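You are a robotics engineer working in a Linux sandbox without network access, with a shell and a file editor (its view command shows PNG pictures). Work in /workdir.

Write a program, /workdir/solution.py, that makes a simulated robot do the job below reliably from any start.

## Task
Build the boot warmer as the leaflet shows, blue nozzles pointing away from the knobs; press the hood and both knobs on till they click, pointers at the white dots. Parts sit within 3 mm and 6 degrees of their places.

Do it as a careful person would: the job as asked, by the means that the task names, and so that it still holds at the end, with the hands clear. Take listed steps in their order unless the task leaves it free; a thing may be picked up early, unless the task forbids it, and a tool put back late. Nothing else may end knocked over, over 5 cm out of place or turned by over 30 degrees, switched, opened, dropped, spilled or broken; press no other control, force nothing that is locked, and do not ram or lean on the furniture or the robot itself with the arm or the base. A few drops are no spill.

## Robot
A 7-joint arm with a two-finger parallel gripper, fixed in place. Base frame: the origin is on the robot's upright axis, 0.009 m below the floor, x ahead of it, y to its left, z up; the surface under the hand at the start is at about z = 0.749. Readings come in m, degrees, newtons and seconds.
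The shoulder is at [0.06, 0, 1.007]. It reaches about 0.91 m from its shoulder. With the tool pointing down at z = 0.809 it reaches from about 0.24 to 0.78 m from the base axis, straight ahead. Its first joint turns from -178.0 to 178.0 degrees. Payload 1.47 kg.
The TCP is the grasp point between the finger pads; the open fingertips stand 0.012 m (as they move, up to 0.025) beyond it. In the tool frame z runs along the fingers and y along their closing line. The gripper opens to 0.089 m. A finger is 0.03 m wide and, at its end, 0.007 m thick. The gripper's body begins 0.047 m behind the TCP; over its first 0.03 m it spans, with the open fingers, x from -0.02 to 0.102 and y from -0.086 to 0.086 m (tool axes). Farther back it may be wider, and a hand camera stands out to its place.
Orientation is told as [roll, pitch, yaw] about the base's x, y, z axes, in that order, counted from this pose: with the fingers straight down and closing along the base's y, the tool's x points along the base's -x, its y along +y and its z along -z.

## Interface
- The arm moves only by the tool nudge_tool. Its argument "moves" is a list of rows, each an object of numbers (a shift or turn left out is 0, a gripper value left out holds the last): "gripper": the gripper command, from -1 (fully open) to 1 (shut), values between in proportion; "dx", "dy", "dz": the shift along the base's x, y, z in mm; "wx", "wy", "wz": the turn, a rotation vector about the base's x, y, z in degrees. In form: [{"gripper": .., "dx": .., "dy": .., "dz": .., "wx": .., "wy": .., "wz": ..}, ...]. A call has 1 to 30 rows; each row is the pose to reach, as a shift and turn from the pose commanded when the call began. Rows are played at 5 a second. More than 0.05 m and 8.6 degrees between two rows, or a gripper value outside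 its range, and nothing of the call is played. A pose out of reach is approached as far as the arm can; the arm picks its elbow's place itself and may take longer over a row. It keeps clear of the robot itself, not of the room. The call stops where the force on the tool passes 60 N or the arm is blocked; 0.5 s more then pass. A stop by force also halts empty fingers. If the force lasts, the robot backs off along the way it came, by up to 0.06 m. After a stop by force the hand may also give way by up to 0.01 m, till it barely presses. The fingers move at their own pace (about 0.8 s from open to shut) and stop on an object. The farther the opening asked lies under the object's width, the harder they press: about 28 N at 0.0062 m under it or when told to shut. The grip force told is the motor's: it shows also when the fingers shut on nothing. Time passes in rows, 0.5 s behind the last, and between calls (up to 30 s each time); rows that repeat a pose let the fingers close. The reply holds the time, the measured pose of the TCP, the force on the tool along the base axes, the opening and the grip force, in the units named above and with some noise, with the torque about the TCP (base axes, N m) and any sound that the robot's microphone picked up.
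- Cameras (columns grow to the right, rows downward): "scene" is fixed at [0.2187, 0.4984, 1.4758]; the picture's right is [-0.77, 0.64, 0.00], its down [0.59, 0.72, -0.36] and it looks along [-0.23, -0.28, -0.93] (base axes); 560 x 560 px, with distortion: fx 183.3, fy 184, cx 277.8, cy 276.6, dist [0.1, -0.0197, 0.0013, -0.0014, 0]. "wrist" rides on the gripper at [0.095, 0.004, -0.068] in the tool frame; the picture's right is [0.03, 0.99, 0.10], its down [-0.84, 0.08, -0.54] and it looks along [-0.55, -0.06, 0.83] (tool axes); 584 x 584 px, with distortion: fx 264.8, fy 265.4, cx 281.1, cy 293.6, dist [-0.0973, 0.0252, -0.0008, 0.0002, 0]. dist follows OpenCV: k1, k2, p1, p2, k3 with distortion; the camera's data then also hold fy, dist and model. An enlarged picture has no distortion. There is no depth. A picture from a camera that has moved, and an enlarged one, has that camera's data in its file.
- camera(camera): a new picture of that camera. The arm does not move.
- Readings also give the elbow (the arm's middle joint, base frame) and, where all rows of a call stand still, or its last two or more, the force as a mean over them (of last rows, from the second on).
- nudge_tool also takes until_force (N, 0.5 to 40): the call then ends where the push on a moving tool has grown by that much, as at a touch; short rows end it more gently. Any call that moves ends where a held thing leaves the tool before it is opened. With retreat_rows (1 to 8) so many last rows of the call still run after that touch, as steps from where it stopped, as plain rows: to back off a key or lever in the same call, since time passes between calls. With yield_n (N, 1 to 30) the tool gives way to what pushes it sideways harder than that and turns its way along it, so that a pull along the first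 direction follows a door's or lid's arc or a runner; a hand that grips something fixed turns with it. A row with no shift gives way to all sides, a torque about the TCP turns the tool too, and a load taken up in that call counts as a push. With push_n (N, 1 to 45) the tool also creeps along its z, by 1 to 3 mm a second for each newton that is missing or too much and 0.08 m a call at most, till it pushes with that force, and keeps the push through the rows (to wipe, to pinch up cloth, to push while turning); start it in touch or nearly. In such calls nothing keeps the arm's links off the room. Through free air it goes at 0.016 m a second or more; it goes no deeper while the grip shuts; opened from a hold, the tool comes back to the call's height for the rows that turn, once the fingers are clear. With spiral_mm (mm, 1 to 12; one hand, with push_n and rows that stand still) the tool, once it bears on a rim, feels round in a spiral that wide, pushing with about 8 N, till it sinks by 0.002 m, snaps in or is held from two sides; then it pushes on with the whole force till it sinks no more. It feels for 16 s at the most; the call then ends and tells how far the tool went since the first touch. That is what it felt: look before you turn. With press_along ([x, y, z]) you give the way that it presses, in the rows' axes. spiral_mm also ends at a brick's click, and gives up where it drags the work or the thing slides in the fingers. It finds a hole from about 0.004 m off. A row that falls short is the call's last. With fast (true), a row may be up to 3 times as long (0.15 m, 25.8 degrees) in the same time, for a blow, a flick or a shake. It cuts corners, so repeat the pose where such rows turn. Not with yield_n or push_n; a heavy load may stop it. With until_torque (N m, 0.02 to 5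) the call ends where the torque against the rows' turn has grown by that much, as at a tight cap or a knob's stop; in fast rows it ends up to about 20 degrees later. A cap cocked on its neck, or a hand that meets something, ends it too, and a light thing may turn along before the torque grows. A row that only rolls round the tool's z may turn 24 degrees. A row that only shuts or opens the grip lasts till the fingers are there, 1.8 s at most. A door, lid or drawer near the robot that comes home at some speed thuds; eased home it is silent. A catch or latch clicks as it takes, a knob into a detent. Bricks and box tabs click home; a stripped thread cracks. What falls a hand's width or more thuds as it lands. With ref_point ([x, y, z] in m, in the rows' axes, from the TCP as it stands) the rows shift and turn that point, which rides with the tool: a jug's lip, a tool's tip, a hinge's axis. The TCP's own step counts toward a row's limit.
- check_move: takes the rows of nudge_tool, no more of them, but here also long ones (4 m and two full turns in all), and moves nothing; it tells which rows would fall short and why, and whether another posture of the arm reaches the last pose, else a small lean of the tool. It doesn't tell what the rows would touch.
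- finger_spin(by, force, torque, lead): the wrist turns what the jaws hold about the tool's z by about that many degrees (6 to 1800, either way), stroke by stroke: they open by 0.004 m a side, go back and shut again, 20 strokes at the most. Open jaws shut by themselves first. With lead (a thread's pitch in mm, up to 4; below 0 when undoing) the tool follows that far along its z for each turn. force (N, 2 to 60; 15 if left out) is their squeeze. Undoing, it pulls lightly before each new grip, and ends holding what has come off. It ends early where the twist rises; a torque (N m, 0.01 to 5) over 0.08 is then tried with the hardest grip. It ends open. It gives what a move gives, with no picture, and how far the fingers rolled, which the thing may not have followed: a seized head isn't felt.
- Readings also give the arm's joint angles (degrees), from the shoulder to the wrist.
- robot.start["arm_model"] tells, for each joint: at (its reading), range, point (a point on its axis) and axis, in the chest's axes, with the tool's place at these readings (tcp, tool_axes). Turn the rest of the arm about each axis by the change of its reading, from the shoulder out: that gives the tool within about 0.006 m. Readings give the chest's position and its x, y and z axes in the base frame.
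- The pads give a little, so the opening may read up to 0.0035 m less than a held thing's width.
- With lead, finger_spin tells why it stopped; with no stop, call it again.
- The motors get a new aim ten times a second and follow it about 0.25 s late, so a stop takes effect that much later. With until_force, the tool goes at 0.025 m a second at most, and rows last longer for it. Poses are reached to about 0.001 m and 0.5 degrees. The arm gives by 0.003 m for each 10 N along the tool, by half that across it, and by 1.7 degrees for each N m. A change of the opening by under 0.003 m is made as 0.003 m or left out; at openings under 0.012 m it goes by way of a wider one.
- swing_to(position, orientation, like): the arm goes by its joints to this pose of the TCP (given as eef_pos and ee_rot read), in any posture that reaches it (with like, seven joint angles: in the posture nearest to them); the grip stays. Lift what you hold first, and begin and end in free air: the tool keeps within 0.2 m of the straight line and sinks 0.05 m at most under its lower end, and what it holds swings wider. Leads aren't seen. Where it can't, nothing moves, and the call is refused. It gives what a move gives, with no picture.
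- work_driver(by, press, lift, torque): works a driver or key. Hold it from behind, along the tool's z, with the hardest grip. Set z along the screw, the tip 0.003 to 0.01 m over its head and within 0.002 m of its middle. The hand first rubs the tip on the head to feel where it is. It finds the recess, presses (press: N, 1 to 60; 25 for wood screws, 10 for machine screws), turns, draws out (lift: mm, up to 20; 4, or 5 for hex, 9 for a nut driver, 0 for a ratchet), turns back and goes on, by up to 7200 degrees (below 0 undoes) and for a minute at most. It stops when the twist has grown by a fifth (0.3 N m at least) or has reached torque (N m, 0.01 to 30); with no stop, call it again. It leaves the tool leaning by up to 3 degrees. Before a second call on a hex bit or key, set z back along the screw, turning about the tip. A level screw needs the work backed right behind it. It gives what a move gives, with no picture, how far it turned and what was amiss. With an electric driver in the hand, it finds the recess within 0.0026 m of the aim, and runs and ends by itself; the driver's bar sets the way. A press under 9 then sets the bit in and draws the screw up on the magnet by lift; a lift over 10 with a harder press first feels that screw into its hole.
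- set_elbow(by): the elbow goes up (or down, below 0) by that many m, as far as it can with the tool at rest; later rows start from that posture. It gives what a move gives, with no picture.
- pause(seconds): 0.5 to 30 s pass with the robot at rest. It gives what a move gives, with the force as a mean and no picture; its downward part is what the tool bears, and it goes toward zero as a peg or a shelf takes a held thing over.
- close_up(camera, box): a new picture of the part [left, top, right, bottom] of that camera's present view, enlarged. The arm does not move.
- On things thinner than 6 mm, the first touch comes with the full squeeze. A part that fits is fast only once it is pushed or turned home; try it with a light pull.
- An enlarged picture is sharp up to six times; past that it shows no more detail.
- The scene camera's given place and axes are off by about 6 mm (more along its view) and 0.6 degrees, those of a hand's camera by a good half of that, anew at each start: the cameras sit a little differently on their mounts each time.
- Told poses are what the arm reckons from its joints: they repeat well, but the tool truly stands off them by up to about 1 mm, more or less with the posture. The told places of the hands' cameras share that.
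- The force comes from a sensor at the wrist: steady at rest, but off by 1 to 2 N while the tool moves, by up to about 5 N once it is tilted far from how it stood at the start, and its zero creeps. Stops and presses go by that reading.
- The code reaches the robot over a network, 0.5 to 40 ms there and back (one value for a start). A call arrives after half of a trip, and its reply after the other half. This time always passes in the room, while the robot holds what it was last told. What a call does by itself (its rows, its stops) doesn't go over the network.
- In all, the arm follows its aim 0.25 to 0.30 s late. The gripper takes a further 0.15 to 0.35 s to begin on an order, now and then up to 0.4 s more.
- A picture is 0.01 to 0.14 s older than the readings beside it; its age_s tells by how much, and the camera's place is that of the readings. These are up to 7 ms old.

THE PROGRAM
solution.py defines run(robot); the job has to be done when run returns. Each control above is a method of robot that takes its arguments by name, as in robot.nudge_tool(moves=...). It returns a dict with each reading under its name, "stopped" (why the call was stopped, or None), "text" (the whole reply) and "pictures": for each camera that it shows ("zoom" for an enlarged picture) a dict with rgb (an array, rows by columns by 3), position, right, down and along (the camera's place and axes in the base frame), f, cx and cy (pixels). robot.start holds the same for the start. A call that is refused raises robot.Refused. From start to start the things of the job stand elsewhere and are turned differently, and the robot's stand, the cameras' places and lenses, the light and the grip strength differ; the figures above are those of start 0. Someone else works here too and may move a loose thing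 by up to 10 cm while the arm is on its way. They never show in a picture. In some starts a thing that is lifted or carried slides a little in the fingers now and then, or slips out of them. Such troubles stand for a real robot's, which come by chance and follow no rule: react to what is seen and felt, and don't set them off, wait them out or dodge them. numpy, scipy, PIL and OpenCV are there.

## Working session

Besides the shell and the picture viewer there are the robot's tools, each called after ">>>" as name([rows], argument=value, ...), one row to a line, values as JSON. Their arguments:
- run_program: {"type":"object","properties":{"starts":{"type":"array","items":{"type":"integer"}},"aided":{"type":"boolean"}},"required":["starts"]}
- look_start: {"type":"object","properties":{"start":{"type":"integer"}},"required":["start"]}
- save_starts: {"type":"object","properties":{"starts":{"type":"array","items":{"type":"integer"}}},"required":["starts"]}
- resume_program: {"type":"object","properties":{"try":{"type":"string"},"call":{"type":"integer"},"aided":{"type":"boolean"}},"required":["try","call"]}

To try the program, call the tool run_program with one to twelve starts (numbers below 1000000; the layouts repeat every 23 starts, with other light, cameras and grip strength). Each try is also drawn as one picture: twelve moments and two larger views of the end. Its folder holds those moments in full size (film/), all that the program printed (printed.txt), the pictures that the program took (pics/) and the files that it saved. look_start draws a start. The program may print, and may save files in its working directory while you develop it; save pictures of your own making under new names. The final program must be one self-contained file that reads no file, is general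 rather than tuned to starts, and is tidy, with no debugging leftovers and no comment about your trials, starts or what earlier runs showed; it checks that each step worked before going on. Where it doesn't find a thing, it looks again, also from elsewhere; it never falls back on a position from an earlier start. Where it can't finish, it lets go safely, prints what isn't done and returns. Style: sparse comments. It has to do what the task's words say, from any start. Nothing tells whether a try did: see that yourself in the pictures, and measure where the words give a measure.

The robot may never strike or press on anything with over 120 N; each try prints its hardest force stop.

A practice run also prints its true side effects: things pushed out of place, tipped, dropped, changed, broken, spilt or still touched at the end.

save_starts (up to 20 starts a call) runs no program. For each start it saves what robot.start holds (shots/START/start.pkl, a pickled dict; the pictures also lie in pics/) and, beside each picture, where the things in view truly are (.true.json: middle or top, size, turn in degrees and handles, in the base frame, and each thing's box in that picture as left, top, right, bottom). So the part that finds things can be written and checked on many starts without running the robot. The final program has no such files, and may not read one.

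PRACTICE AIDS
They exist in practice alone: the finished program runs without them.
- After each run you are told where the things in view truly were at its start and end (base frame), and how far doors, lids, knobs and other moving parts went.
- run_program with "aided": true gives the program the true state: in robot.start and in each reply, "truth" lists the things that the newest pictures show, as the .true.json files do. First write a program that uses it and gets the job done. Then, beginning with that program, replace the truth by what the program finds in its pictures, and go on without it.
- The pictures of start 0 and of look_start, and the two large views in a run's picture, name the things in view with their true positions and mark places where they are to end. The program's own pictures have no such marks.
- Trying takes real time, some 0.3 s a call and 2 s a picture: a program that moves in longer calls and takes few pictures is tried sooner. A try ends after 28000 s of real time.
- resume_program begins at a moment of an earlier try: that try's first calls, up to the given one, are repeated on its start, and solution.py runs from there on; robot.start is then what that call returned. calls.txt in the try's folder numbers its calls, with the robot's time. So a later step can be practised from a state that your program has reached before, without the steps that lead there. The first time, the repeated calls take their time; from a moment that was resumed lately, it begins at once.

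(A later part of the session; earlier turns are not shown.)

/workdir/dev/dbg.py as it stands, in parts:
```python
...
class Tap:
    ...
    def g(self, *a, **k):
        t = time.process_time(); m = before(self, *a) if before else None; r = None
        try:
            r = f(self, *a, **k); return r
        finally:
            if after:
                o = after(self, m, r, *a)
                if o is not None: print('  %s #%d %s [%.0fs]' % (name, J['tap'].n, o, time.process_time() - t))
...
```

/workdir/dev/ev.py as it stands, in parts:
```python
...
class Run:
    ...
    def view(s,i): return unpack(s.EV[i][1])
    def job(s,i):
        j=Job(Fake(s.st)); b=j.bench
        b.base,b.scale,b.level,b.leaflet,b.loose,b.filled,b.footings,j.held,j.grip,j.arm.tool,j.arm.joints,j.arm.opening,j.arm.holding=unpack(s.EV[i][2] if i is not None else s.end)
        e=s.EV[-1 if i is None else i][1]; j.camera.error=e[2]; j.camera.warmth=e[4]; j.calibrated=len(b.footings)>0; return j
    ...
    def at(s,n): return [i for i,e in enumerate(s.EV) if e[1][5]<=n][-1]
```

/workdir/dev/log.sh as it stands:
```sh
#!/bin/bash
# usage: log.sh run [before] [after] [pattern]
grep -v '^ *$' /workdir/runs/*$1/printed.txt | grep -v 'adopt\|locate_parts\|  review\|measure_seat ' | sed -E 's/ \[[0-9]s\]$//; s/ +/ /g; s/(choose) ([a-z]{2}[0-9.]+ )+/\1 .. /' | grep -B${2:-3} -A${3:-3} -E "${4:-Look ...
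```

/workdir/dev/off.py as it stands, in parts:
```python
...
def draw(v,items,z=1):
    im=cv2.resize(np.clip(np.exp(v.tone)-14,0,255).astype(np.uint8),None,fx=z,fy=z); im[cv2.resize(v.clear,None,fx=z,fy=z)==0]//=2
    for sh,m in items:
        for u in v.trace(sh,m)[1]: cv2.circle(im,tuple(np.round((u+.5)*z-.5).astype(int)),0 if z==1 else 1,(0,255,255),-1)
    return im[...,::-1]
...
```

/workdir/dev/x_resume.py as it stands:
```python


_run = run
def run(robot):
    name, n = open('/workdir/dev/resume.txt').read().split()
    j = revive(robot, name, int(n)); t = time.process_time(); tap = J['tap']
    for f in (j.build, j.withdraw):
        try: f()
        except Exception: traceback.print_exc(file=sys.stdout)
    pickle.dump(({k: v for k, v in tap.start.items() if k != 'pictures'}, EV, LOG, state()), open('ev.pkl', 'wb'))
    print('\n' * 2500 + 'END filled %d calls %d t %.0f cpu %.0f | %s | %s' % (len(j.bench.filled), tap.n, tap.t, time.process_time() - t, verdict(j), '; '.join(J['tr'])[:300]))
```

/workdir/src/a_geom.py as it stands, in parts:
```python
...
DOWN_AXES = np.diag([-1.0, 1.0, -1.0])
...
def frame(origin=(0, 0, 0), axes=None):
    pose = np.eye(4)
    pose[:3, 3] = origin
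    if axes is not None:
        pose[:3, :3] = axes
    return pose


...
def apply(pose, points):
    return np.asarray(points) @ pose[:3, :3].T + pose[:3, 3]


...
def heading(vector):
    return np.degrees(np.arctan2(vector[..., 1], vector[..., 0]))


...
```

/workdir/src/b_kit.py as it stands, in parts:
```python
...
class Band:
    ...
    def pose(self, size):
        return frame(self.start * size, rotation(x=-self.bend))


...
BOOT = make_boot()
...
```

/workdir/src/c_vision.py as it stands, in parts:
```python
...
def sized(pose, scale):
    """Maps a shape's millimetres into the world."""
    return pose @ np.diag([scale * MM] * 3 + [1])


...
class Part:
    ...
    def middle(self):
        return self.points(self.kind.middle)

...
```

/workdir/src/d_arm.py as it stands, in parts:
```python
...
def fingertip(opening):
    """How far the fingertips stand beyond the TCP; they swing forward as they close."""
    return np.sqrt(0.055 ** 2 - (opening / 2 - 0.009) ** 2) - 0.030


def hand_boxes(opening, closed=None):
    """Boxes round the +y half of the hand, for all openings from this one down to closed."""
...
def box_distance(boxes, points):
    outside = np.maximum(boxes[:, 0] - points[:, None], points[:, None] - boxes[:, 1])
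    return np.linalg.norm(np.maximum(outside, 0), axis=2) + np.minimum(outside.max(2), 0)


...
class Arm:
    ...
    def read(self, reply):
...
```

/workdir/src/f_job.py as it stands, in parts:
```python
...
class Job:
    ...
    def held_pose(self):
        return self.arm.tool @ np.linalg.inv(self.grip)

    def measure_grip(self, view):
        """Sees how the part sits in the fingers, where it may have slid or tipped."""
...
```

>>> run_program(starts=[74,75,76,77,78,79,80,81], aided=true)

```text
start 74: the program ran to its end; ended at 1053 s after 754 calls; force stops 0; side effects: none; picture: runs/019_start74/film.png
truly, at the start (base frame, m): blower base middle [0.561, 0.13, 0.787], turned -81.0 degrees; air pipe middle [0.311, 0.246, 0.797], turned -21.0 degrees; air pipe middle [0.552, 0.426, 0.797], turned -141.0 degrees; air pipe middle [0.302, 0.348, 0.797], turned -116.0 degrees; air pipe middle [0.749, -0.119, 0.797], turned 170.0 degrees; air pipe middle [0.693, 0.127, 0.797], turned 71.0 degrees; air pipe middle [0.518, -0.172, 0.797], turned -26.0 degrees; glove nozzle middle [0.413, -0.227, 0.791], turned 169.0 degrees; boot nozzle middle [0.56, 0.519, 0.787], turned 146.0 degrees; glove nozzle middle [0.425, 0.574, 0.791], turned 171.0 degrees; boot nozzle middle [0.685, 0.212, 0.787], turned 63.0 degrees; air filter middle [0.424, 0.32, 0.768], turned 92.0 degrees; scent cartridge middle [0.362, 0.208, 0.769], turned 78.0 degrees; filter hood middle [0.721, 0.529, 0.771], turned -177.0 degrees; timer knob middle [0.396, -0.03, 0.759], turned -141.0 degrees; heat knob middle [0.368, -0.131, 0.759], turned 78.0 degrees
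truly, at the end (base frame, m): blower base middle [0.561, 0.13, 0.787], turned -81.0 degrees; air pipe middle [0.621, 0.031, 0.931], turned -87.0 degrees; air pipe middle [0.597, 0.173, 0.855], turned -147.0 degrees; air pipe middle [0.585, 0.244, 0.931], turned -138.0 degrees; air pipe middle [0.585, 0.243, 0.855], turned -31.0 degrees; air pipe middle [0.621, 0.032, 0.855], turned 95.0 degrees; air pipe middle [0.608, 0.102, 0.855], turned -109.0 degrees; glove nozzle middle [0.609, 0.102, 0.925], turned 43.0 degrees; boot nozzle middle [0.597, 0.245, 0.998], turned -81.0 degrees; glove nozzle middle [0.597, 0.172, 0.925], turned 150.0 degrees; boot nozzle middle [0.632, 0.034, 0.998], turned -82.0 degrees; air filter middle [0.501, 0.23, 0.825], turned 42.0 degrees; scent cartridge middle [0.514, 0.151, 0.827], turned -4.0 degrees; filter hood middle [0.501, 0.229, 0.829], turned 73.0 degrees; timer knob middle [0.526, 0.075, 0.817], turned -80.0 degrees; heat knob middle [0.537, 0.009, 0.817], turned -78.0 degrees


















































































































































































































































































































































































































































































































































































































































































































































































































































































































































































































































































































































































































































































































































































































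












































































































































































































































































































































































































































































































































































































































































































































































































































































































































































END filled 15 calls 754 t 1053 cpu 205 | worst [2.   1.69 3.  ] heat knob [0.37 1.69 3.  ] | there is no clear way; there is no clear way; there is no clear way; boot nozzle had to be pushed into

start 75: the program ran to its end; ended at 791 s after 601 calls; force stops 0; side effects: none; picture: runs/019_start75/film.png
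truly, at the start (base frame, m): blower base middle [0.548, 0.409, 0.78], turned 129.0 degrees; air pipe middle [0.358, 0.518, 0.789], turned 179.0 degrees; air pipe middle [0.547, 0.147, 0.789], turned 144.0 degrees; air pipe middle [0.472, 0.085, 0.789], turned -165.0 degrees; air pipe middle [0.104, 0.508, 0.789], turned -60.0 degrees; air pipe middle [0.678, 0.036, 0.789], turned 141.0 degrees; air pipe middle [0.473, 0.243, 0.789], turned -12.0 degrees; glove nozzle middle [0.24, 0.739, 0.783], turned 81.0 degrees; boot nozzle middle [0.676, 0.151, 0.779], turned 87.0 degrees; glove nozzle middle [0.411, 0.364, 0.783], turned -105.0 degrees; boot nozzle middle [0.255, 0.624, 0.779], turned 79.0 degrees; air filter middle [0.324, 0.409, 0.761], turned -66.0 degrees; scent cartridge middle [0.31, 0.306, 0.762], turned -123.0 degrees; filter hood middle [0.173, 0.45, 0.764], turned 103.0 degrees; timer knob middle [0.348, 0.209, 0.753], turned -79.0 degrees; heat knob middle [0.441, 0.278, 0.753], turned 121.0 degrees
truly, at the end (base frame, m): blower base middle [0.548, 0.409, 0.78], turned 129.0 degrees; air pipe middle [0.58, 0.305, 0.842], turned 53.0 degrees; air pipe middle [0.537, 0.358, 0.842], turned -11.0 degrees; air pipe middle [0.579, 0.306, 0.914], turned 114.0 degrees; air pipe middle [0.495, 0.41, 0.842], turned 84.0 degrees; air pipe middle [0.453, 0.462, 0.842], turned -75.0 degrees; air pipe middle [0.453, 0.462, 0.914], turned -122.0 degrees; glove nozzle middle [0.495, 0.41, 0.908], turned 75.0 degrees; boot nozzle middle [0.571, 0.299, 0.977], turned 129.0 degrees; glove nozzle middle [0.537, 0.358, 0.908], turned 160.0 degrees; boot nozzle middle [0.445, 0.455, 0.977], turned 130.0 degrees; air filter middle [0.642, 0.356, 0.815], turned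 18.0 degrees; scent cartridge middle [0.596, 0.414, 0.816], turned 7.0 degrees; filter hood middle [0.642, 0.356, 0.818], turned 126.0 degrees; timer knob middle [0.55, 0.47, 0.807], turned 128.0 degrees; heat knob middle [0.511, 0.518, 0.807], turned 128.0 degrees





















































































































































































































































































































































































































































































































































































































































































































































































































































































































































































































































































































































































































































































































































































































































































































































































































































































































































































































































































































































































































































































































































































































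












































































































































































































































































































END filled 15 calls 601 t 791 cpu 89 | worst [1.05 1.43 1.  ]  |

start 76: the program ran to its end; ended at 734 s after 527 calls; force stops 0; side effects: none; picture: runs/019_start76/film.png
truly, at the start (base frame, m): blower base middle [0.249, 0.479, 0.786], turned 79.0 degrees; air pipe middle [0.057, 0.597, 0.796], turned 161.0 degrees; air pipe middle [-0.078, 0.559, 0.796], turned 61.0 degrees; air pipe middle [0.075, 0.723, 0.796], turned 82.0 degrees; air pipe middle [0.433, 0.256, 0.796], turned 121.0 degrees; air pipe middle [0.539, 0.143, 0.796], turned -111.0 degrees; air pipe middle [0.001, 0.692, 0.796], turned 89.0 degrees; glove nozzle middle [-0.027, 0.429, 0.79], turned -4.0 degrees; boot nozzle middle [0.661, 0.331, 0.786], turned 4.0 degrees; glove nozzle middle [0.598, 0.11, 0.79], turned 137.0 degrees; boot nozzle middle [0.631, 0.189, 0.786], turned -174.0 degrees; air filter middle [0.589, 0.296, 0.766], turned -77.0 degrees; scent cartridge middle [0.193, 0.272, 0.767], turned 90.0 degrees; filter hood middle [0.1, 0.536, 0.769], turned 146.0 degrees; timer knob middle [0.299, 0.253, 0.756], turned -40.0 degrees; heat knob middle [0.521, 0.343, 0.756], turned 146.0 degrees
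truly, at the end (base frame, m): blower base middle [0.249, 0.479, 0.786], turned 79.0 degrees; air pipe middle [0.197, 0.452, 0.857], turned -135.0 degrees; air pipe middle [0.183, 0.377, 0.857], turned 20.0 degrees; air pipe middle [0.226, 0.599, 0.857], turned -109.0 degrees; air pipe middle [0.183, 0.377, 0.938], turned 35.0 degrees; air pipe middle [0.226, 0.599, 0.938], turned 103.0 degrees; air pipe middle [0.212, 0.526, 0.857], turned 19.0 degrees; glove nozzle middle [0.197, 0.451, 0.931], turned -150.0 degrees; boot nozzle middle [0.215, 0.601, 1.008], turned 80.0 degrees; glove nozzle middle [0.212, 0.526, 0.931], turned 51.0 degrees; boot nozzle middle [0.172, 0.38, 1.008], turned 79.0 degrees; scent cartridge middle [0.288, 0.442, 0.827], turned 168.0 degrees; filter hood middle [0.272, 0.36, 0.829], turned -135.0 degrees; timer knob middle [0.303, 0.522, 0.817], turned 77.0 degrees; heat knob middle [0.316, 0.59, 0.817], turned 78.0 degrees





















































































































































































































































































































































































































































































































































































































































































































































































































































































































































































































































































































































































































































































































































































































































































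












































































































































































































































































































































































































































































































































































































































































































































































































































































































































































































































END filled 15 calls 527 t 734 cpu 88 | worst [1.43 1.71 2.  ]  |

start 77: the program ran to its end; ended at 828 s after 646 calls; force stops 0; side effects: none; picture: runs/019_start77/film.png
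truly, at the start (base frame, m): blower base middle [0.369, 0.428, 0.773], turned -45.0 degrees; air pipe middle [0.345, 0.22, 0.782], turned -43.0 degrees; air pipe middle [0.252, 0.59, 0.782], turned 131.0 degrees; air pipe middle [0.201, 0.771, 0.782], turned -38.0 degrees; air pipe middle [0.621, 0.326, 0.782], turned -167.0 degrees; air pipe middle [0.404, 0.16, 0.782], turned -16.0 degrees; air pipe middle [0.723, 0.414, 0.782], turned -15.0 degrees; glove nozzle middle [0.621, 0.431, 0.776], turned -168.0 degrees; boot nozzle middle [0.075, 0.666, 0.773], turned -116.0 degrees; glove nozzle middle [0.105, 0.369, 0.776], turned -49.0 degrees; boot nozzle middle [0.04, 0.563, 0.773], turned 68.0 degrees; air filter middle [0.213, 0.366, 0.754], turned 148.0 degrees; scent cartridge middle [0.142, 0.432, 0.755], turned 7.0 degrees; filter hood middle [0.488, 0.133, 0.757], turned -46.0 degrees; timer knob middle [0.49, 0.25, 0.745], turned 107.0 degrees; heat knob middle [0.248, 0.32, 0.745], turned 102.0 degrees
truly, at the end (base frame, m): blower base middle [0.369, 0.428, 0.773], turned -45.0 degrees; air pipe middle [0.47, 0.385, 0.91], turned -73.0 degrees; air pipe middle [0.47, 0.385, 0.837], turned -53.0 degrees; air pipe middle [0.325, 0.53, 0.837], turned -50.0 degrees; air pipe middle [0.422, 0.434, 0.837], turned -137.0 degrees; air pipe middle [0.325, 0.53, 0.91], turned 30.0 degrees; air pipe middle [0.374, 0.482, 0.837], turned 75.0 degrees; glove nozzle middle [0.373, 0.482, 0.904], turned -79.0 degrees; boot nozzle middle [0.333, 0.538, 0.974], turned -45.0 degrees; glove nozzle middle [0.422, 0.434, 0.904], turned -64.0 degrees; boot nozzle middle [0.479, 0.393, 0.974], turned -48.0 degrees; scent cartridge middle [0.32, 0.419, 0.81], turned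 -37.0 degrees; filter hood middle [0.267, 0.471, 0.812], turned -31.0 degrees; timer knob middle [0.373, 0.366, 0.801], turned -43.0 degrees; heat knob middle [0.418, 0.321, 0.801], turned -46.0 degrees




















































































































































































































































































































































































































































































































































































































































































































































































































































































































































































































































































































































































































































































































































































































































































































































































































































































































































































































































































































































































































































































































































































































































































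




















































































































































































END filled 15 calls 646 t 828 cpu 107 | worst [1.18 0.94 3.  ] boot nozzle [ 1.08 -0.19 -3.  ] | fingers missed timer knob

start 78: the program ran to its end; ended at 928 s after 723 calls; force stops 1, the hardest at 66 N; side effects: none; picture: runs/019_start78/film.png
truly, at the start (base frame, m): blower base middle [0.394, 0.513, 0.778], turned -35.0 degrees; air pipe middle [0.226, 0.767, 0.788], turned -125.0 degrees; air pipe middle [0.181, 0.645, 0.788], turned 33.0 degrees; air pipe middle [0.087, 0.589, 0.788], turned -167.0 degrees; air pipe middle [0.546, 0.226, 0.788], turned 55.0 degrees; air pipe middle [0.583, 0.565, 0.788], turned 55.0 degrees; air pipe middle [0.19, 0.444, 0.788], turned 80.0 degrees; glove nozzle middle [0.627, 0.378, 0.782], turned 130.0 degrees; boot nozzle middle [0.163, 0.8, 0.778], turned -90.0 degrees; glove nozzle middle [0.683, 0.273, 0.782], turned -12.0 degrees; boot nozzle middle [0.661, 0.483, 0.778], turned -153.0 degrees; air filter middle [0.326, 0.302, 0.758], turned -143.0 degrees; scent cartridge middle [0.411, 0.267, 0.759], turned -145.0 degrees; filter hood middle [0.304, 0.384, 0.761], turned -158.0 degrees; timer knob middle [0.469, 0.31, 0.749], turned 106.0 degrees; heat knob middle [0.593, 0.457, 0.749], turned 123.0 degrees
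truly, at the end (base frame, m): blower base middle [0.394, 0.513, 0.778], turned -35.0 degrees; air pipe middle [0.327, 0.611, 0.847], turned 120.0 degrees; air pipe middle [0.388, 0.57, 0.847], turned 164.0 degrees; air pipe middle [0.449, 0.529, 0.847], turned 174.0 degrees; air pipe middle [0.546, 0.226, 0.788], turned 55.0 degrees; air pipe middle [0.51, 0.487, 0.847], turned 87.0 degrees; air pipe middle [0.19, 0.444, 0.788], turned 80.0 degrees; glove nozzle middle [0.388, 0.57, 0.92], turned -174.0 degrees; boot nozzle middle [0.163, 0.8, 0.778], turned -90.0 degrees; glove nozzle middle [-0.193, 0.126, 0.063], turned -61.0 degrees; boot nozzle middle [0.661, 0.483, 0.778], turned -153.0 degrees; air filter middle [0.277, 0.539, 0.817], turned -178.0 degrees; scent cartridge middle [0.345, 0.493, 0.819], turned -180.0 degrees; filter hood middle [0.277, 0.539, 0.821], turned -118.0 degrees; timer knob middle [0.41, 0.448, 0.809], turned -37.0 degrees; heat knob middle [0.467, 0.409, 0.809], turned -35.0 degrees



















































































































































































































































































































































































































































































































































































































































































































































































































































































































































































































































































































































































































































































































































































































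














































































































































































































































































































































































































































































































































































































































































































END filled 10 calls 723 t 928 cpu 165 | worst [258.26 216.99 118.  ] air pipe [2.44 0.01 0.  ] glove nozzle [74.48  0.01 -0.  ] air pipe [  2.44 -78.99   0.  ] | fingers missed air filter; arm was stopped; part slipped out of fingers; found no glove nozzle that can be ; found no glove nozzle that can be ; found no glove nozzle that can be ; found no glove nozzle that can be ; found no glove nozzle that can be ; found no glove nozzle that can be

start 79: the program ran to its end; ended at 817 s after 631 calls; force stops 0; side effects: none; picture: runs/019_start79/film.png
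truly, at the start (base frame, m): blower base middle [0.443, 0.393, 0.77], turned -58.0 degrees; air pipe middle [0.103, 0.398, 0.779], turned -89.0 degrees; air pipe middle [0.644, 0.226, 0.779], turned -97.0 degrees; air pipe middle [0.068, 0.45, 0.779], turned -147.0 degrees; air pipe middle [0.175, 0.623, 0.779], turned -92.0 degrees; air pipe middle [0.484, 0.207, 0.779], turned -155.0 degrees; air pipe middle [0.533, 0.035, 0.779], turned -113.0 degrees; glove nozzle middle [0.315, 0.723, 0.773], turned 82.0 degrees; boot nozzle middle [0.209, 0.536, 0.77], turned -155.0 degrees; glove nozzle middle [0.377, 0.05, 0.773], turned -152.0 degrees; boot nozzle middle [0.777, 0.121, 0.77], turned 40.0 degrees; air filter middle [0.228, 0.452, 0.752], turned 97.0 degrees; scent cartridge middle [0.334, 0.266, 0.753], turned 150.0 degrees; filter hood middle [0.231, 0.663, 0.755], turned -179.0 degrees; timer knob middle [0.375, 0.206, 0.744], turned 106.0 degrees; heat knob middle [0.2, 0.333, 0.744], turned -40.0 degrees
truly, at the end (base frame, m): blower base middle [0.443, 0.393, 0.77], turned -58.0 degrees; air pipe middle [0.529, 0.329, 0.903], turned -133.0 degrees; air pipe middle [0.46, 0.441, 0.832], turned -20.0 degrees; air pipe middle [0.425, 0.498, 0.903], turned -129.0 degrees; air pipe middle [0.425, 0.498, 0.832], turned 135.0 degrees; air pipe middle [0.53, 0.329, 0.832], turned -168.0 degrees; air pipe middle [0.494, 0.386, 0.832], turned -22.0 degrees; glove nozzle middle [0.46, 0.442, 0.897], turned 100.0 degrees; boot nozzle middle [0.434, 0.504, 0.965], turned -58.0 degrees; glove nozzle middle [0.494, 0.385, 0.897], turned 74.0 degrees; boot nozzle middle [0.538, 0.335, 0.965], turned -58.0 degrees; scent cartridge middle [0.396, 0.394, 0.806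], turned 92.0 degrees; filter hood middle [0.357, 0.456, 0.808], turned -73.0 degrees; timer knob middle [0.433, 0.333, 0.797], turned -59.0 degrees; heat knob middle [0.466, 0.281, 0.797], turned -60.0 degrees












































































































































































































































































































































































































































































































































































































































































































































































































































































































































































































































































































































































































































































































































































































































































































































































































































































































































































































































































































































































































































































































































































































































































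





















































































































































































































































END filled 15 calls 631 t 817 cpu 92 | worst [1.44 0.99 2.  ]  |

start 80: the program ran to its end; ended at 1045 s after 786 calls; force stops 0; side effects: none; picture: runs/019_start80/film.png
truly, at the start (base frame, m): blower base middle [0.358, 0.45, 0.771], turned -28.0 degrees; air pipe middle [0.191, 0.684, 0.781], turned -142.0 degrees; air pipe middle [0.088, 0.649, 0.781], turned 167.0 degrees; air pipe middle [0.43, 0.572, 0.781], turned -80.0 degrees; air pipe middle [0.212, 0.272, 0.781], turned -172.0 degrees; air pipe middle [0.617, 0.418, 0.781], turned -78.0 degrees; air pipe middle [0.654, 0.261, 0.781], turned -143.0 degrees; glove nozzle middle [0.572, 0.177, 0.774], turned 95.0 degrees; boot nozzle middle [0.517, 0.293, 0.771], turned -132.0 degrees; glove nozzle middle [0.123, 0.587, 0.774], turned 61.0 degrees; boot nozzle middle [0.02, 0.447, 0.771], turned 115.0 degrees; air filter middle [0.594, 0.27, 0.751], turned 127.0 degrees; scent cartridge middle [0.087, 0.492, 0.752], turned 119.0 degrees; filter hood middle [0.131, 0.363, 0.754], turned 114.0 degrees; timer knob middle [0.337, 0.203, 0.742], turned -83.0 degrees; heat knob middle [0.323, 0.286, 0.742], turned 57.0 degrees
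truly, at the end (base frame, m): blower base middle [0.358, 0.45, 0.771], turned -28.0 degrees; air pipe middle [0.411, 0.472, 0.839], turned -4.0 degrees; air pipe middle [0.476, 0.439, 0.918], turned 154.0 degrees; air pipe middle [0.281, 0.54, 0.839], turned 162.0 degrees; air pipe middle [0.281, 0.54, 0.918], turned -80.0 degrees; air pipe middle [0.476, 0.438, 0.839], turned -121.0 degrees; air pipe middle [0.346, 0.506, 0.839], turned -81.0 degrees; glove nozzle middle [0.347, 0.506, 0.912], turned 172.0 degrees; boot nozzle middle [0.482, 0.449, 0.986], turned -28.0 degrees; glove nozzle middle [0.412, 0.472, 0.912], turned -117.0 degrees; boot nozzle middle [-0.067, 0.428, 0.757], turned 105.0 degrees; scent cartridge middle [0.312, 0.425, 0.811], turned 92.0 degrees; filter hood middle [0.241, 0.462, 0.813], turned 151.0 degrees; timer knob middle [0.383, 0.388, 0.801], turned -26.0 degrees; heat knob middle [0.443, 0.356, 0.801], turned -27.0 degrees















































































































































































































































































































































































































































































































































































































































































































































































































































































































































































































































































































































































































































































































































































































































































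













































































































































































































































































































































































































































































































































































































































































































END filled 14 calls 786 t 1045 cpu 176 | worst [219.86   1.39   2.  ] boot nozzle [219.86   0.39   0.  ] | boot nozzle is not where it was; found no boot nozzle that can be t; found no boot nozzle that can be t; found no boot nozzle that can be t; found no boot nozzle that can be t; found no boot nozzle that can be t; found no boot nozzle that can be t; found no boot nozzle that can be t

start 81: the program ran to its end; ended at 854 s after 654 calls; force stops 0; side effects: none; picture: runs/019_start81/film.png
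truly, at the start (base frame, m): blower base middle [0.531, 0.311, 0.766], turned -63.0 degrees; air pipe middle [0.511, 0.115, 0.775], turned -17.0 degrees; air pipe middle [0.665, 0.33, 0.775], turned 146.0 degrees; air pipe middle [0.557, 0.503, 0.775], turned -72.0 degrees; air pipe middle [0.539, -0.16, 0.775], turned 29.0 degrees; air pipe middle [0.362, 0.635, 0.775], turned -149.0 degrees; air pipe middle [0.204, 0.493, 0.775], turned -148.0 degrees; glove nozzle middle [0.867, 0.066, 0.769], turned -79.0 degrees; boot nozzle middle [0.772, -0.046, 0.765], turned 114.0 degrees; glove nozzle middle [0.711, 0.183, 0.769], turned -174.0 degrees; boot nozzle middle [0.356, 0.481, 0.765], turned 155.0 degrees; air filter middle [0.409, 0.198, 0.748], turned -116.0 degrees; scent cartridge middle [0.369, 0.332, 0.749], turned -100.0 degrees; filter hood middle [0.319, 0.182, 0.751], turned 57.0 degrees; timer knob middle [0.586, 0.01, 0.739], turned -130.0 degrees; heat knob middle [0.632, 0.0, 0.739], turned -94.0 degrees
truly, at the end (base frame, m): blower base middle [0.531, 0.312, 0.766], turned -63.0 degrees; air pipe middle [0.611, 0.241, 0.898], turned 40.0 degrees; air pipe middle [0.582, 0.3, 0.827], turned -157.0 degrees; air pipe middle [0.523, 0.418, 0.827], turned -106.0 degrees; air pipe middle [0.523, 0.418, 0.898], turned -34.0 degrees; air pipe middle [0.552, 0.359, 0.827], turned 147.0 degrees; air pipe middle [0.612, 0.24, 0.827], turned 163.0 degrees; glove nozzle middle [0.552, 0.359, 0.892], turned 173.0 degrees; boot nozzle middle [0.621, 0.245, 0.96], turned -63.0 degrees; glove nozzle middle [0.582, 0.299, 0.892], turned -73.0 degrees; boot nozzle middle [0.532, 0.422, 0.96], turned -64.0 degrees; air filter middle [0.452, 0.382, 0.8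], turned -179.0 degrees; scent cartridge middle [0.485, 0.318, 0.801], turned -164.0 degrees; filter hood middle [0.452, 0.382, 0.804], turned 172.0 degrees; timer knob middle [0.516, 0.253, 0.793], turned -62.0 degrees; heat knob middle [0.544, 0.198, 0.793], turned -63.0 degrees





































































































































































































































































































































































































































































































































































































































































































































































































































































































































































































































































































































































































































































































































































































































































































































































































































































































































































































































































































































































































































































































































































































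




























































































































































































































































































































END filled 15 calls 654 t 854 cpu 98 | worst [1.88 0.58 1.  ]  |
```

```bash
cd /workdir && sed -i "s/'\\\\n' \* 2500 + 'END/' ' * 2500 + '\\\\nEND/" dev/dbg.py dev/x_resume.py; dev/log.sh 019_start78 5 5 "was stopped|slipped" | head -40; echo; dev/log.sh 019_start80 5 8 "not where" | head -16
```

```text
 inspect #462 [ 0.15 -0.89 0.07 -0.03 0.02 -0.01] m0.83
 measure_grip #472 [ 0.74 -0.03 3.04 -0.99 -15.82 -2.49] m0.49
 measure_grip #478 [ 5.02 0.08 7. -0.05 -11.57 -0.36] m0.67
 measure_grip #484 [-0.11 0.09 -0.7 -0. 0.41 -0.04] m0.56
 #487 t632 {} p[461.7 518.4 955.4] F[-0.4 0.2 3.4] o36.9 stopped in row 2: the force on the tool passed its limit at 66 N (the readings are from after the stop)
Looking again: the arm was stopped.
 #506 t657 {} p[ 19.3 398. 1190.1] F[-0.4 0.2 1. ] o0.0 heard: thud | stopped in row 1: the held thing left the tool
 #507 t658 {} p[ 19.3 398. 1190. ] F[-0.34 0.04 1.05] o46.8 heard: thud
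Looking again: the part slipped out of the fingers.
 choose .. miss ['glove nozzle'] next 
 choose miss ['glove nozzle', 'glove nozzle'] next 
 confirm #544 glove nozzle False False
 choose miss ['glove nozzle', 'glove nozzle'] next 
 confirm #544 glove nozzle False False
--
 confirm #719 glove nozzle False False
 choose miss ['glove nozzle', 'glove nozzle'] next 
 confirm #719 glove nozzle False False
Looking again: found no glove nozzle that can be taken.
 let_go #719 None
END filled 10 calls 723 t 928 cpu 165 | worst [258.26 216.99 118. ] air pipe [2.44 0.01 0. ] glove nozzle [74.48 0.01 -0. ] air pipe [ 2.44 -78.99 0. ] | fingers missed a

 measure_grip #477 [ 0.24 -0.25 0.55 0.29 -0.09 -0.36] m0.87
 insert #483 True foot [ 0.09 -0.31 0.46] click False q[ 34. 27. 17. 79. -8. 75. -11.]
 measure_seated #486 boot nozzle [ 0.1 1.13 -0.35] tilt 0.4 m0.94
 next_part #486 == boot nozzle r0.45 b94 tilt -10 t654
 inspect #491 [ 4.3 7.25 -0. -0. -0. 1.52] m0.12
Looking again: the boot nozzle is not where it was.
 choose miss ['boot nozzle'] next boot n0.37 boot n0.35
 choose miss ['boot nozzle', 'boot nozzle'] next boot n0.37 boot n0.35
 confirm #526 boot nozzle False False
 choose .. miss ['boot nozzle'] next 
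 confirm #541 boot nozzle False False
 choose miss ['boot nozzle', 'boot nozzle'] next 
 confirm #541 boot nozzle False False
 choose miss ['boot nozzle', 'boot nozzle'] next 
--
 confirm #782 boot nozzle False False
```

```bash
cd /workdir && python3 - <<'EOF'
exec(open('/workdir/dev/ev.py').read())
R=Run('019_start80'); last=None
for e in R.EV:
    for x in e[3] or []:
        if x['name']=='boot nozzle' and x['centre'][0]<.1 and x['centre']!=last: last=x['centre']; print(e[0],e[1][5],x['centre'],x['tilt'],x['yaw'],x['foot_top_z'])
for n,nm,o,r in R.LOG:
    if 486<=n<=497: print(n,nm[:5],np.array(r['eef_pos'])*1e3,np.round(r['joint angles']),r['force'],r.get('heard'))
ims=[]
for i in (R.at(491),R.at(497),R.at(531),R.at(541)): ims.append(cv2.resize(R.view(i).rgb,(420,420))[...,::-1])
R=Run('019_start78'); i=R.at(471); print(i,R.EV[i][0]); j=R.job(i); v=R.view(i); p=j.held; p.pose=j.held_pose()
print([x for x in R.EV[i][3] if x['name']==p.kind.name and x['centre'][2]>.94],p.middle*1e3)
ims.append(draw(v,[(p.kind.shape,sized(p.pose,p.scale))],.72))
for i in (i,i+2,i+4):
    j=R.job(i); v=R.view(i); p=j.held; j.measure_grip(v); ims.append(draw(v,[(p.kind.shape,sized(p.pose,p.scale))],.72))
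cv2.imwrite('v/a.png',np.vstack([np.hstack(ims[:4]),np.hstack(ims[4:])]))
EOF
```

```text
views_from 6 [0.02, 0.447, 0.771] 0 115.0 [0.732, 0.809]
inspect 130 [-0.067, 0.428, 0.757] 61 105.0 [0.707, 0.807]
487 nudge [ 390.2  347.7 1040.7] [ 29.  -0.  18. 105.  -0.  75. -15.] [-0.3, -0.4, 0.4] None
488 swing [ 42.1 458.1 877.8] [  83.    8.    6.  123.   10.   55. -124.] [0.0, -0.3, 0.5] None
489 nudge [ 42.9 457.5 825. ] [  82.   13.    6.  126.   10.   46. -124.] [-0.2, -0.7, 0.6] None
490 nudge [ 42.8 458.  825.3] [  82.   13.    6.  126.   10.   46. -124.] [-0.3, -0.5, 0.4] None
492 nudge [ 42.7 457.3 877.3] [  82.    7.    7.  123.   10.   54. -123.] [-0.2, -0.6, -0.1] None
493 swing [  18.1  397.5 1102.9] [ 94. -37.   1. 138.   1.  51.  -1.] [0.0, -0.9, 0.1] None
494 nudge [  17.9  397.6 1103.3] [ 94. -37.   2. 138.   1.  51.  -1.] [-0.2, -0.7, 0.4] None
495 nudge [  17.9  397.6 1103.3] [ 94. -37.   2. 138.   1.  51.  -1.] [-0.1, -0.5, 0.2] None
497 nudge [  17.9  397.6 1103.3] [ 94. -37.   2. 138.   1.  51.  -1.] [-0.4, -0.6, 0.2] None
66 place
[] [448.99 527.45 965.59]
```

View /workdir/v/a.png

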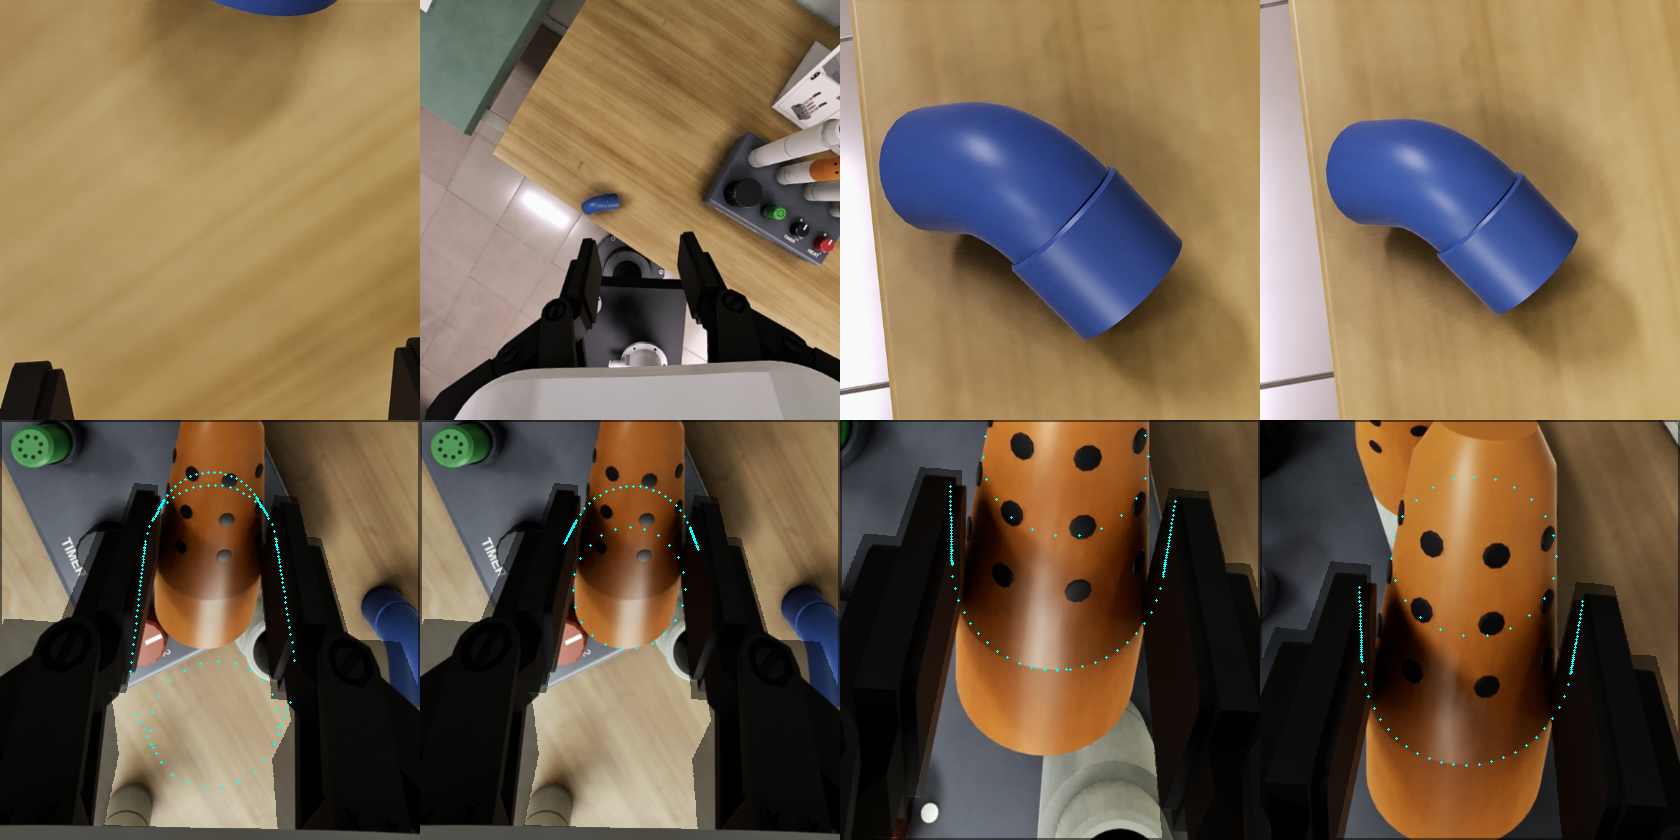

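```bash
cd /workdir && python3 - <<'EOF'
exec(open('/workdir/dev/ev.py').read())
R=Run('019_start80'); j=R.job(R.at(130)); p=min((p for p in j.bench.loose if p.kind is BOOT),key=lambda p:p.middle[0])
print([e[1][5] for e in R.EV if e[1][5]<131 and any(x['name']=='boot nozzle' and x['centre'][0]==.02 for x in e[3])], p.middle, heading(p.pose[:3,0]))
for n,nm,o,r in R.LOG:
    if 60<=n<=130:
        T=frame(r['eef_pos'],Rotation.from_euler('xyz',r['ee_rot'],degrees=True).as_matrix()@DOWN_AXES); l=apply(np.linalg.inv(T),p.skin); l[:,1]=abs(l[:,1]); d=box_distance(hand_boxes(r['opening']),l).min()
        if d<.06 or r.get('heard'): print(n,nm[:5],(np.array(r['eef_pos'])*1e3).round(),r['force'],'%.0f'%(d*1e3),r.get('heard'))
R=Run('019_start78'); j=R.job(66); g=j.grip; print((g[:3,3]+g[:3,2]*fingertip(.04))*1e3,g[2,:3])
print([(n,r['opening'],r['time_s']) for n,nm,o,r in R.LOG if 464<=n<=471])
EOF
grep "next_part\|inspect" runs/019_start80/printed.txt | head -7 | cut -c1-90
```

```text
[6, 11, 16, 21, 26, 31, 36, 41, 46, 51, 56, 61, 67, 76, 77, 84, 90, 99, 100, 109, 124] [0.03 0.45 0.77] 115.83093833557632
92 nudge [131. 363. 769.] [0.1, -0.4, 0.5] 28 None
93 nudge [131. 363. 769.] [0.0, -0.3, 0.2] 28 None
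94 nudge [131. 363. 800.] [0.0, 0.0, -0.1] 56 None
121 nudge [241. 462. 859.] [-1.8, -4.5, 14.7] 150 snap
128 nudge [ 86. 493. 839.] [0.3, -0.2, 0.5] 52 None
129 nudge [ 86. 493. 839.] [0.3, -0.4, 0.4] 52 None
[ 1.02  3.81 14.31] [ 0.5   0.   -0.87]
[(464, 0.0507, 606.6), (465, 0.0399, 608.0), (466, 0.0372, 609.3), (467, 0.0372, 610.3), (468, 0.0369, 614.0), (469, 0.0369, 614.8), (470, 0.0369, 615.7)]
  next_part #61 == air filter r0.60 b27 tilt -0 t66 [1s]
  inspect #67 [ 0.19 -0.08  0.1   0.03  0.07  0.05] m0.94 [0s]
  next_part #84 == filter hood r0.37 b79 tilt -0 t122 [2s]
  inspect #90 [ 0.28 -0.57  0.28  0.03 -0.01 -0.06] m0.93 [0s]
  next_part #124 == scent cartridge r0.49 b87 tilt -0 t169 [2s]
  inspect #130 [-0.15 -0.14  0.31 -0.03 -0.11 -0.19] m0.89 [0s]
  next_part #187 == heat knob r0.39 b47 tilt -0 t234 [1s]
```

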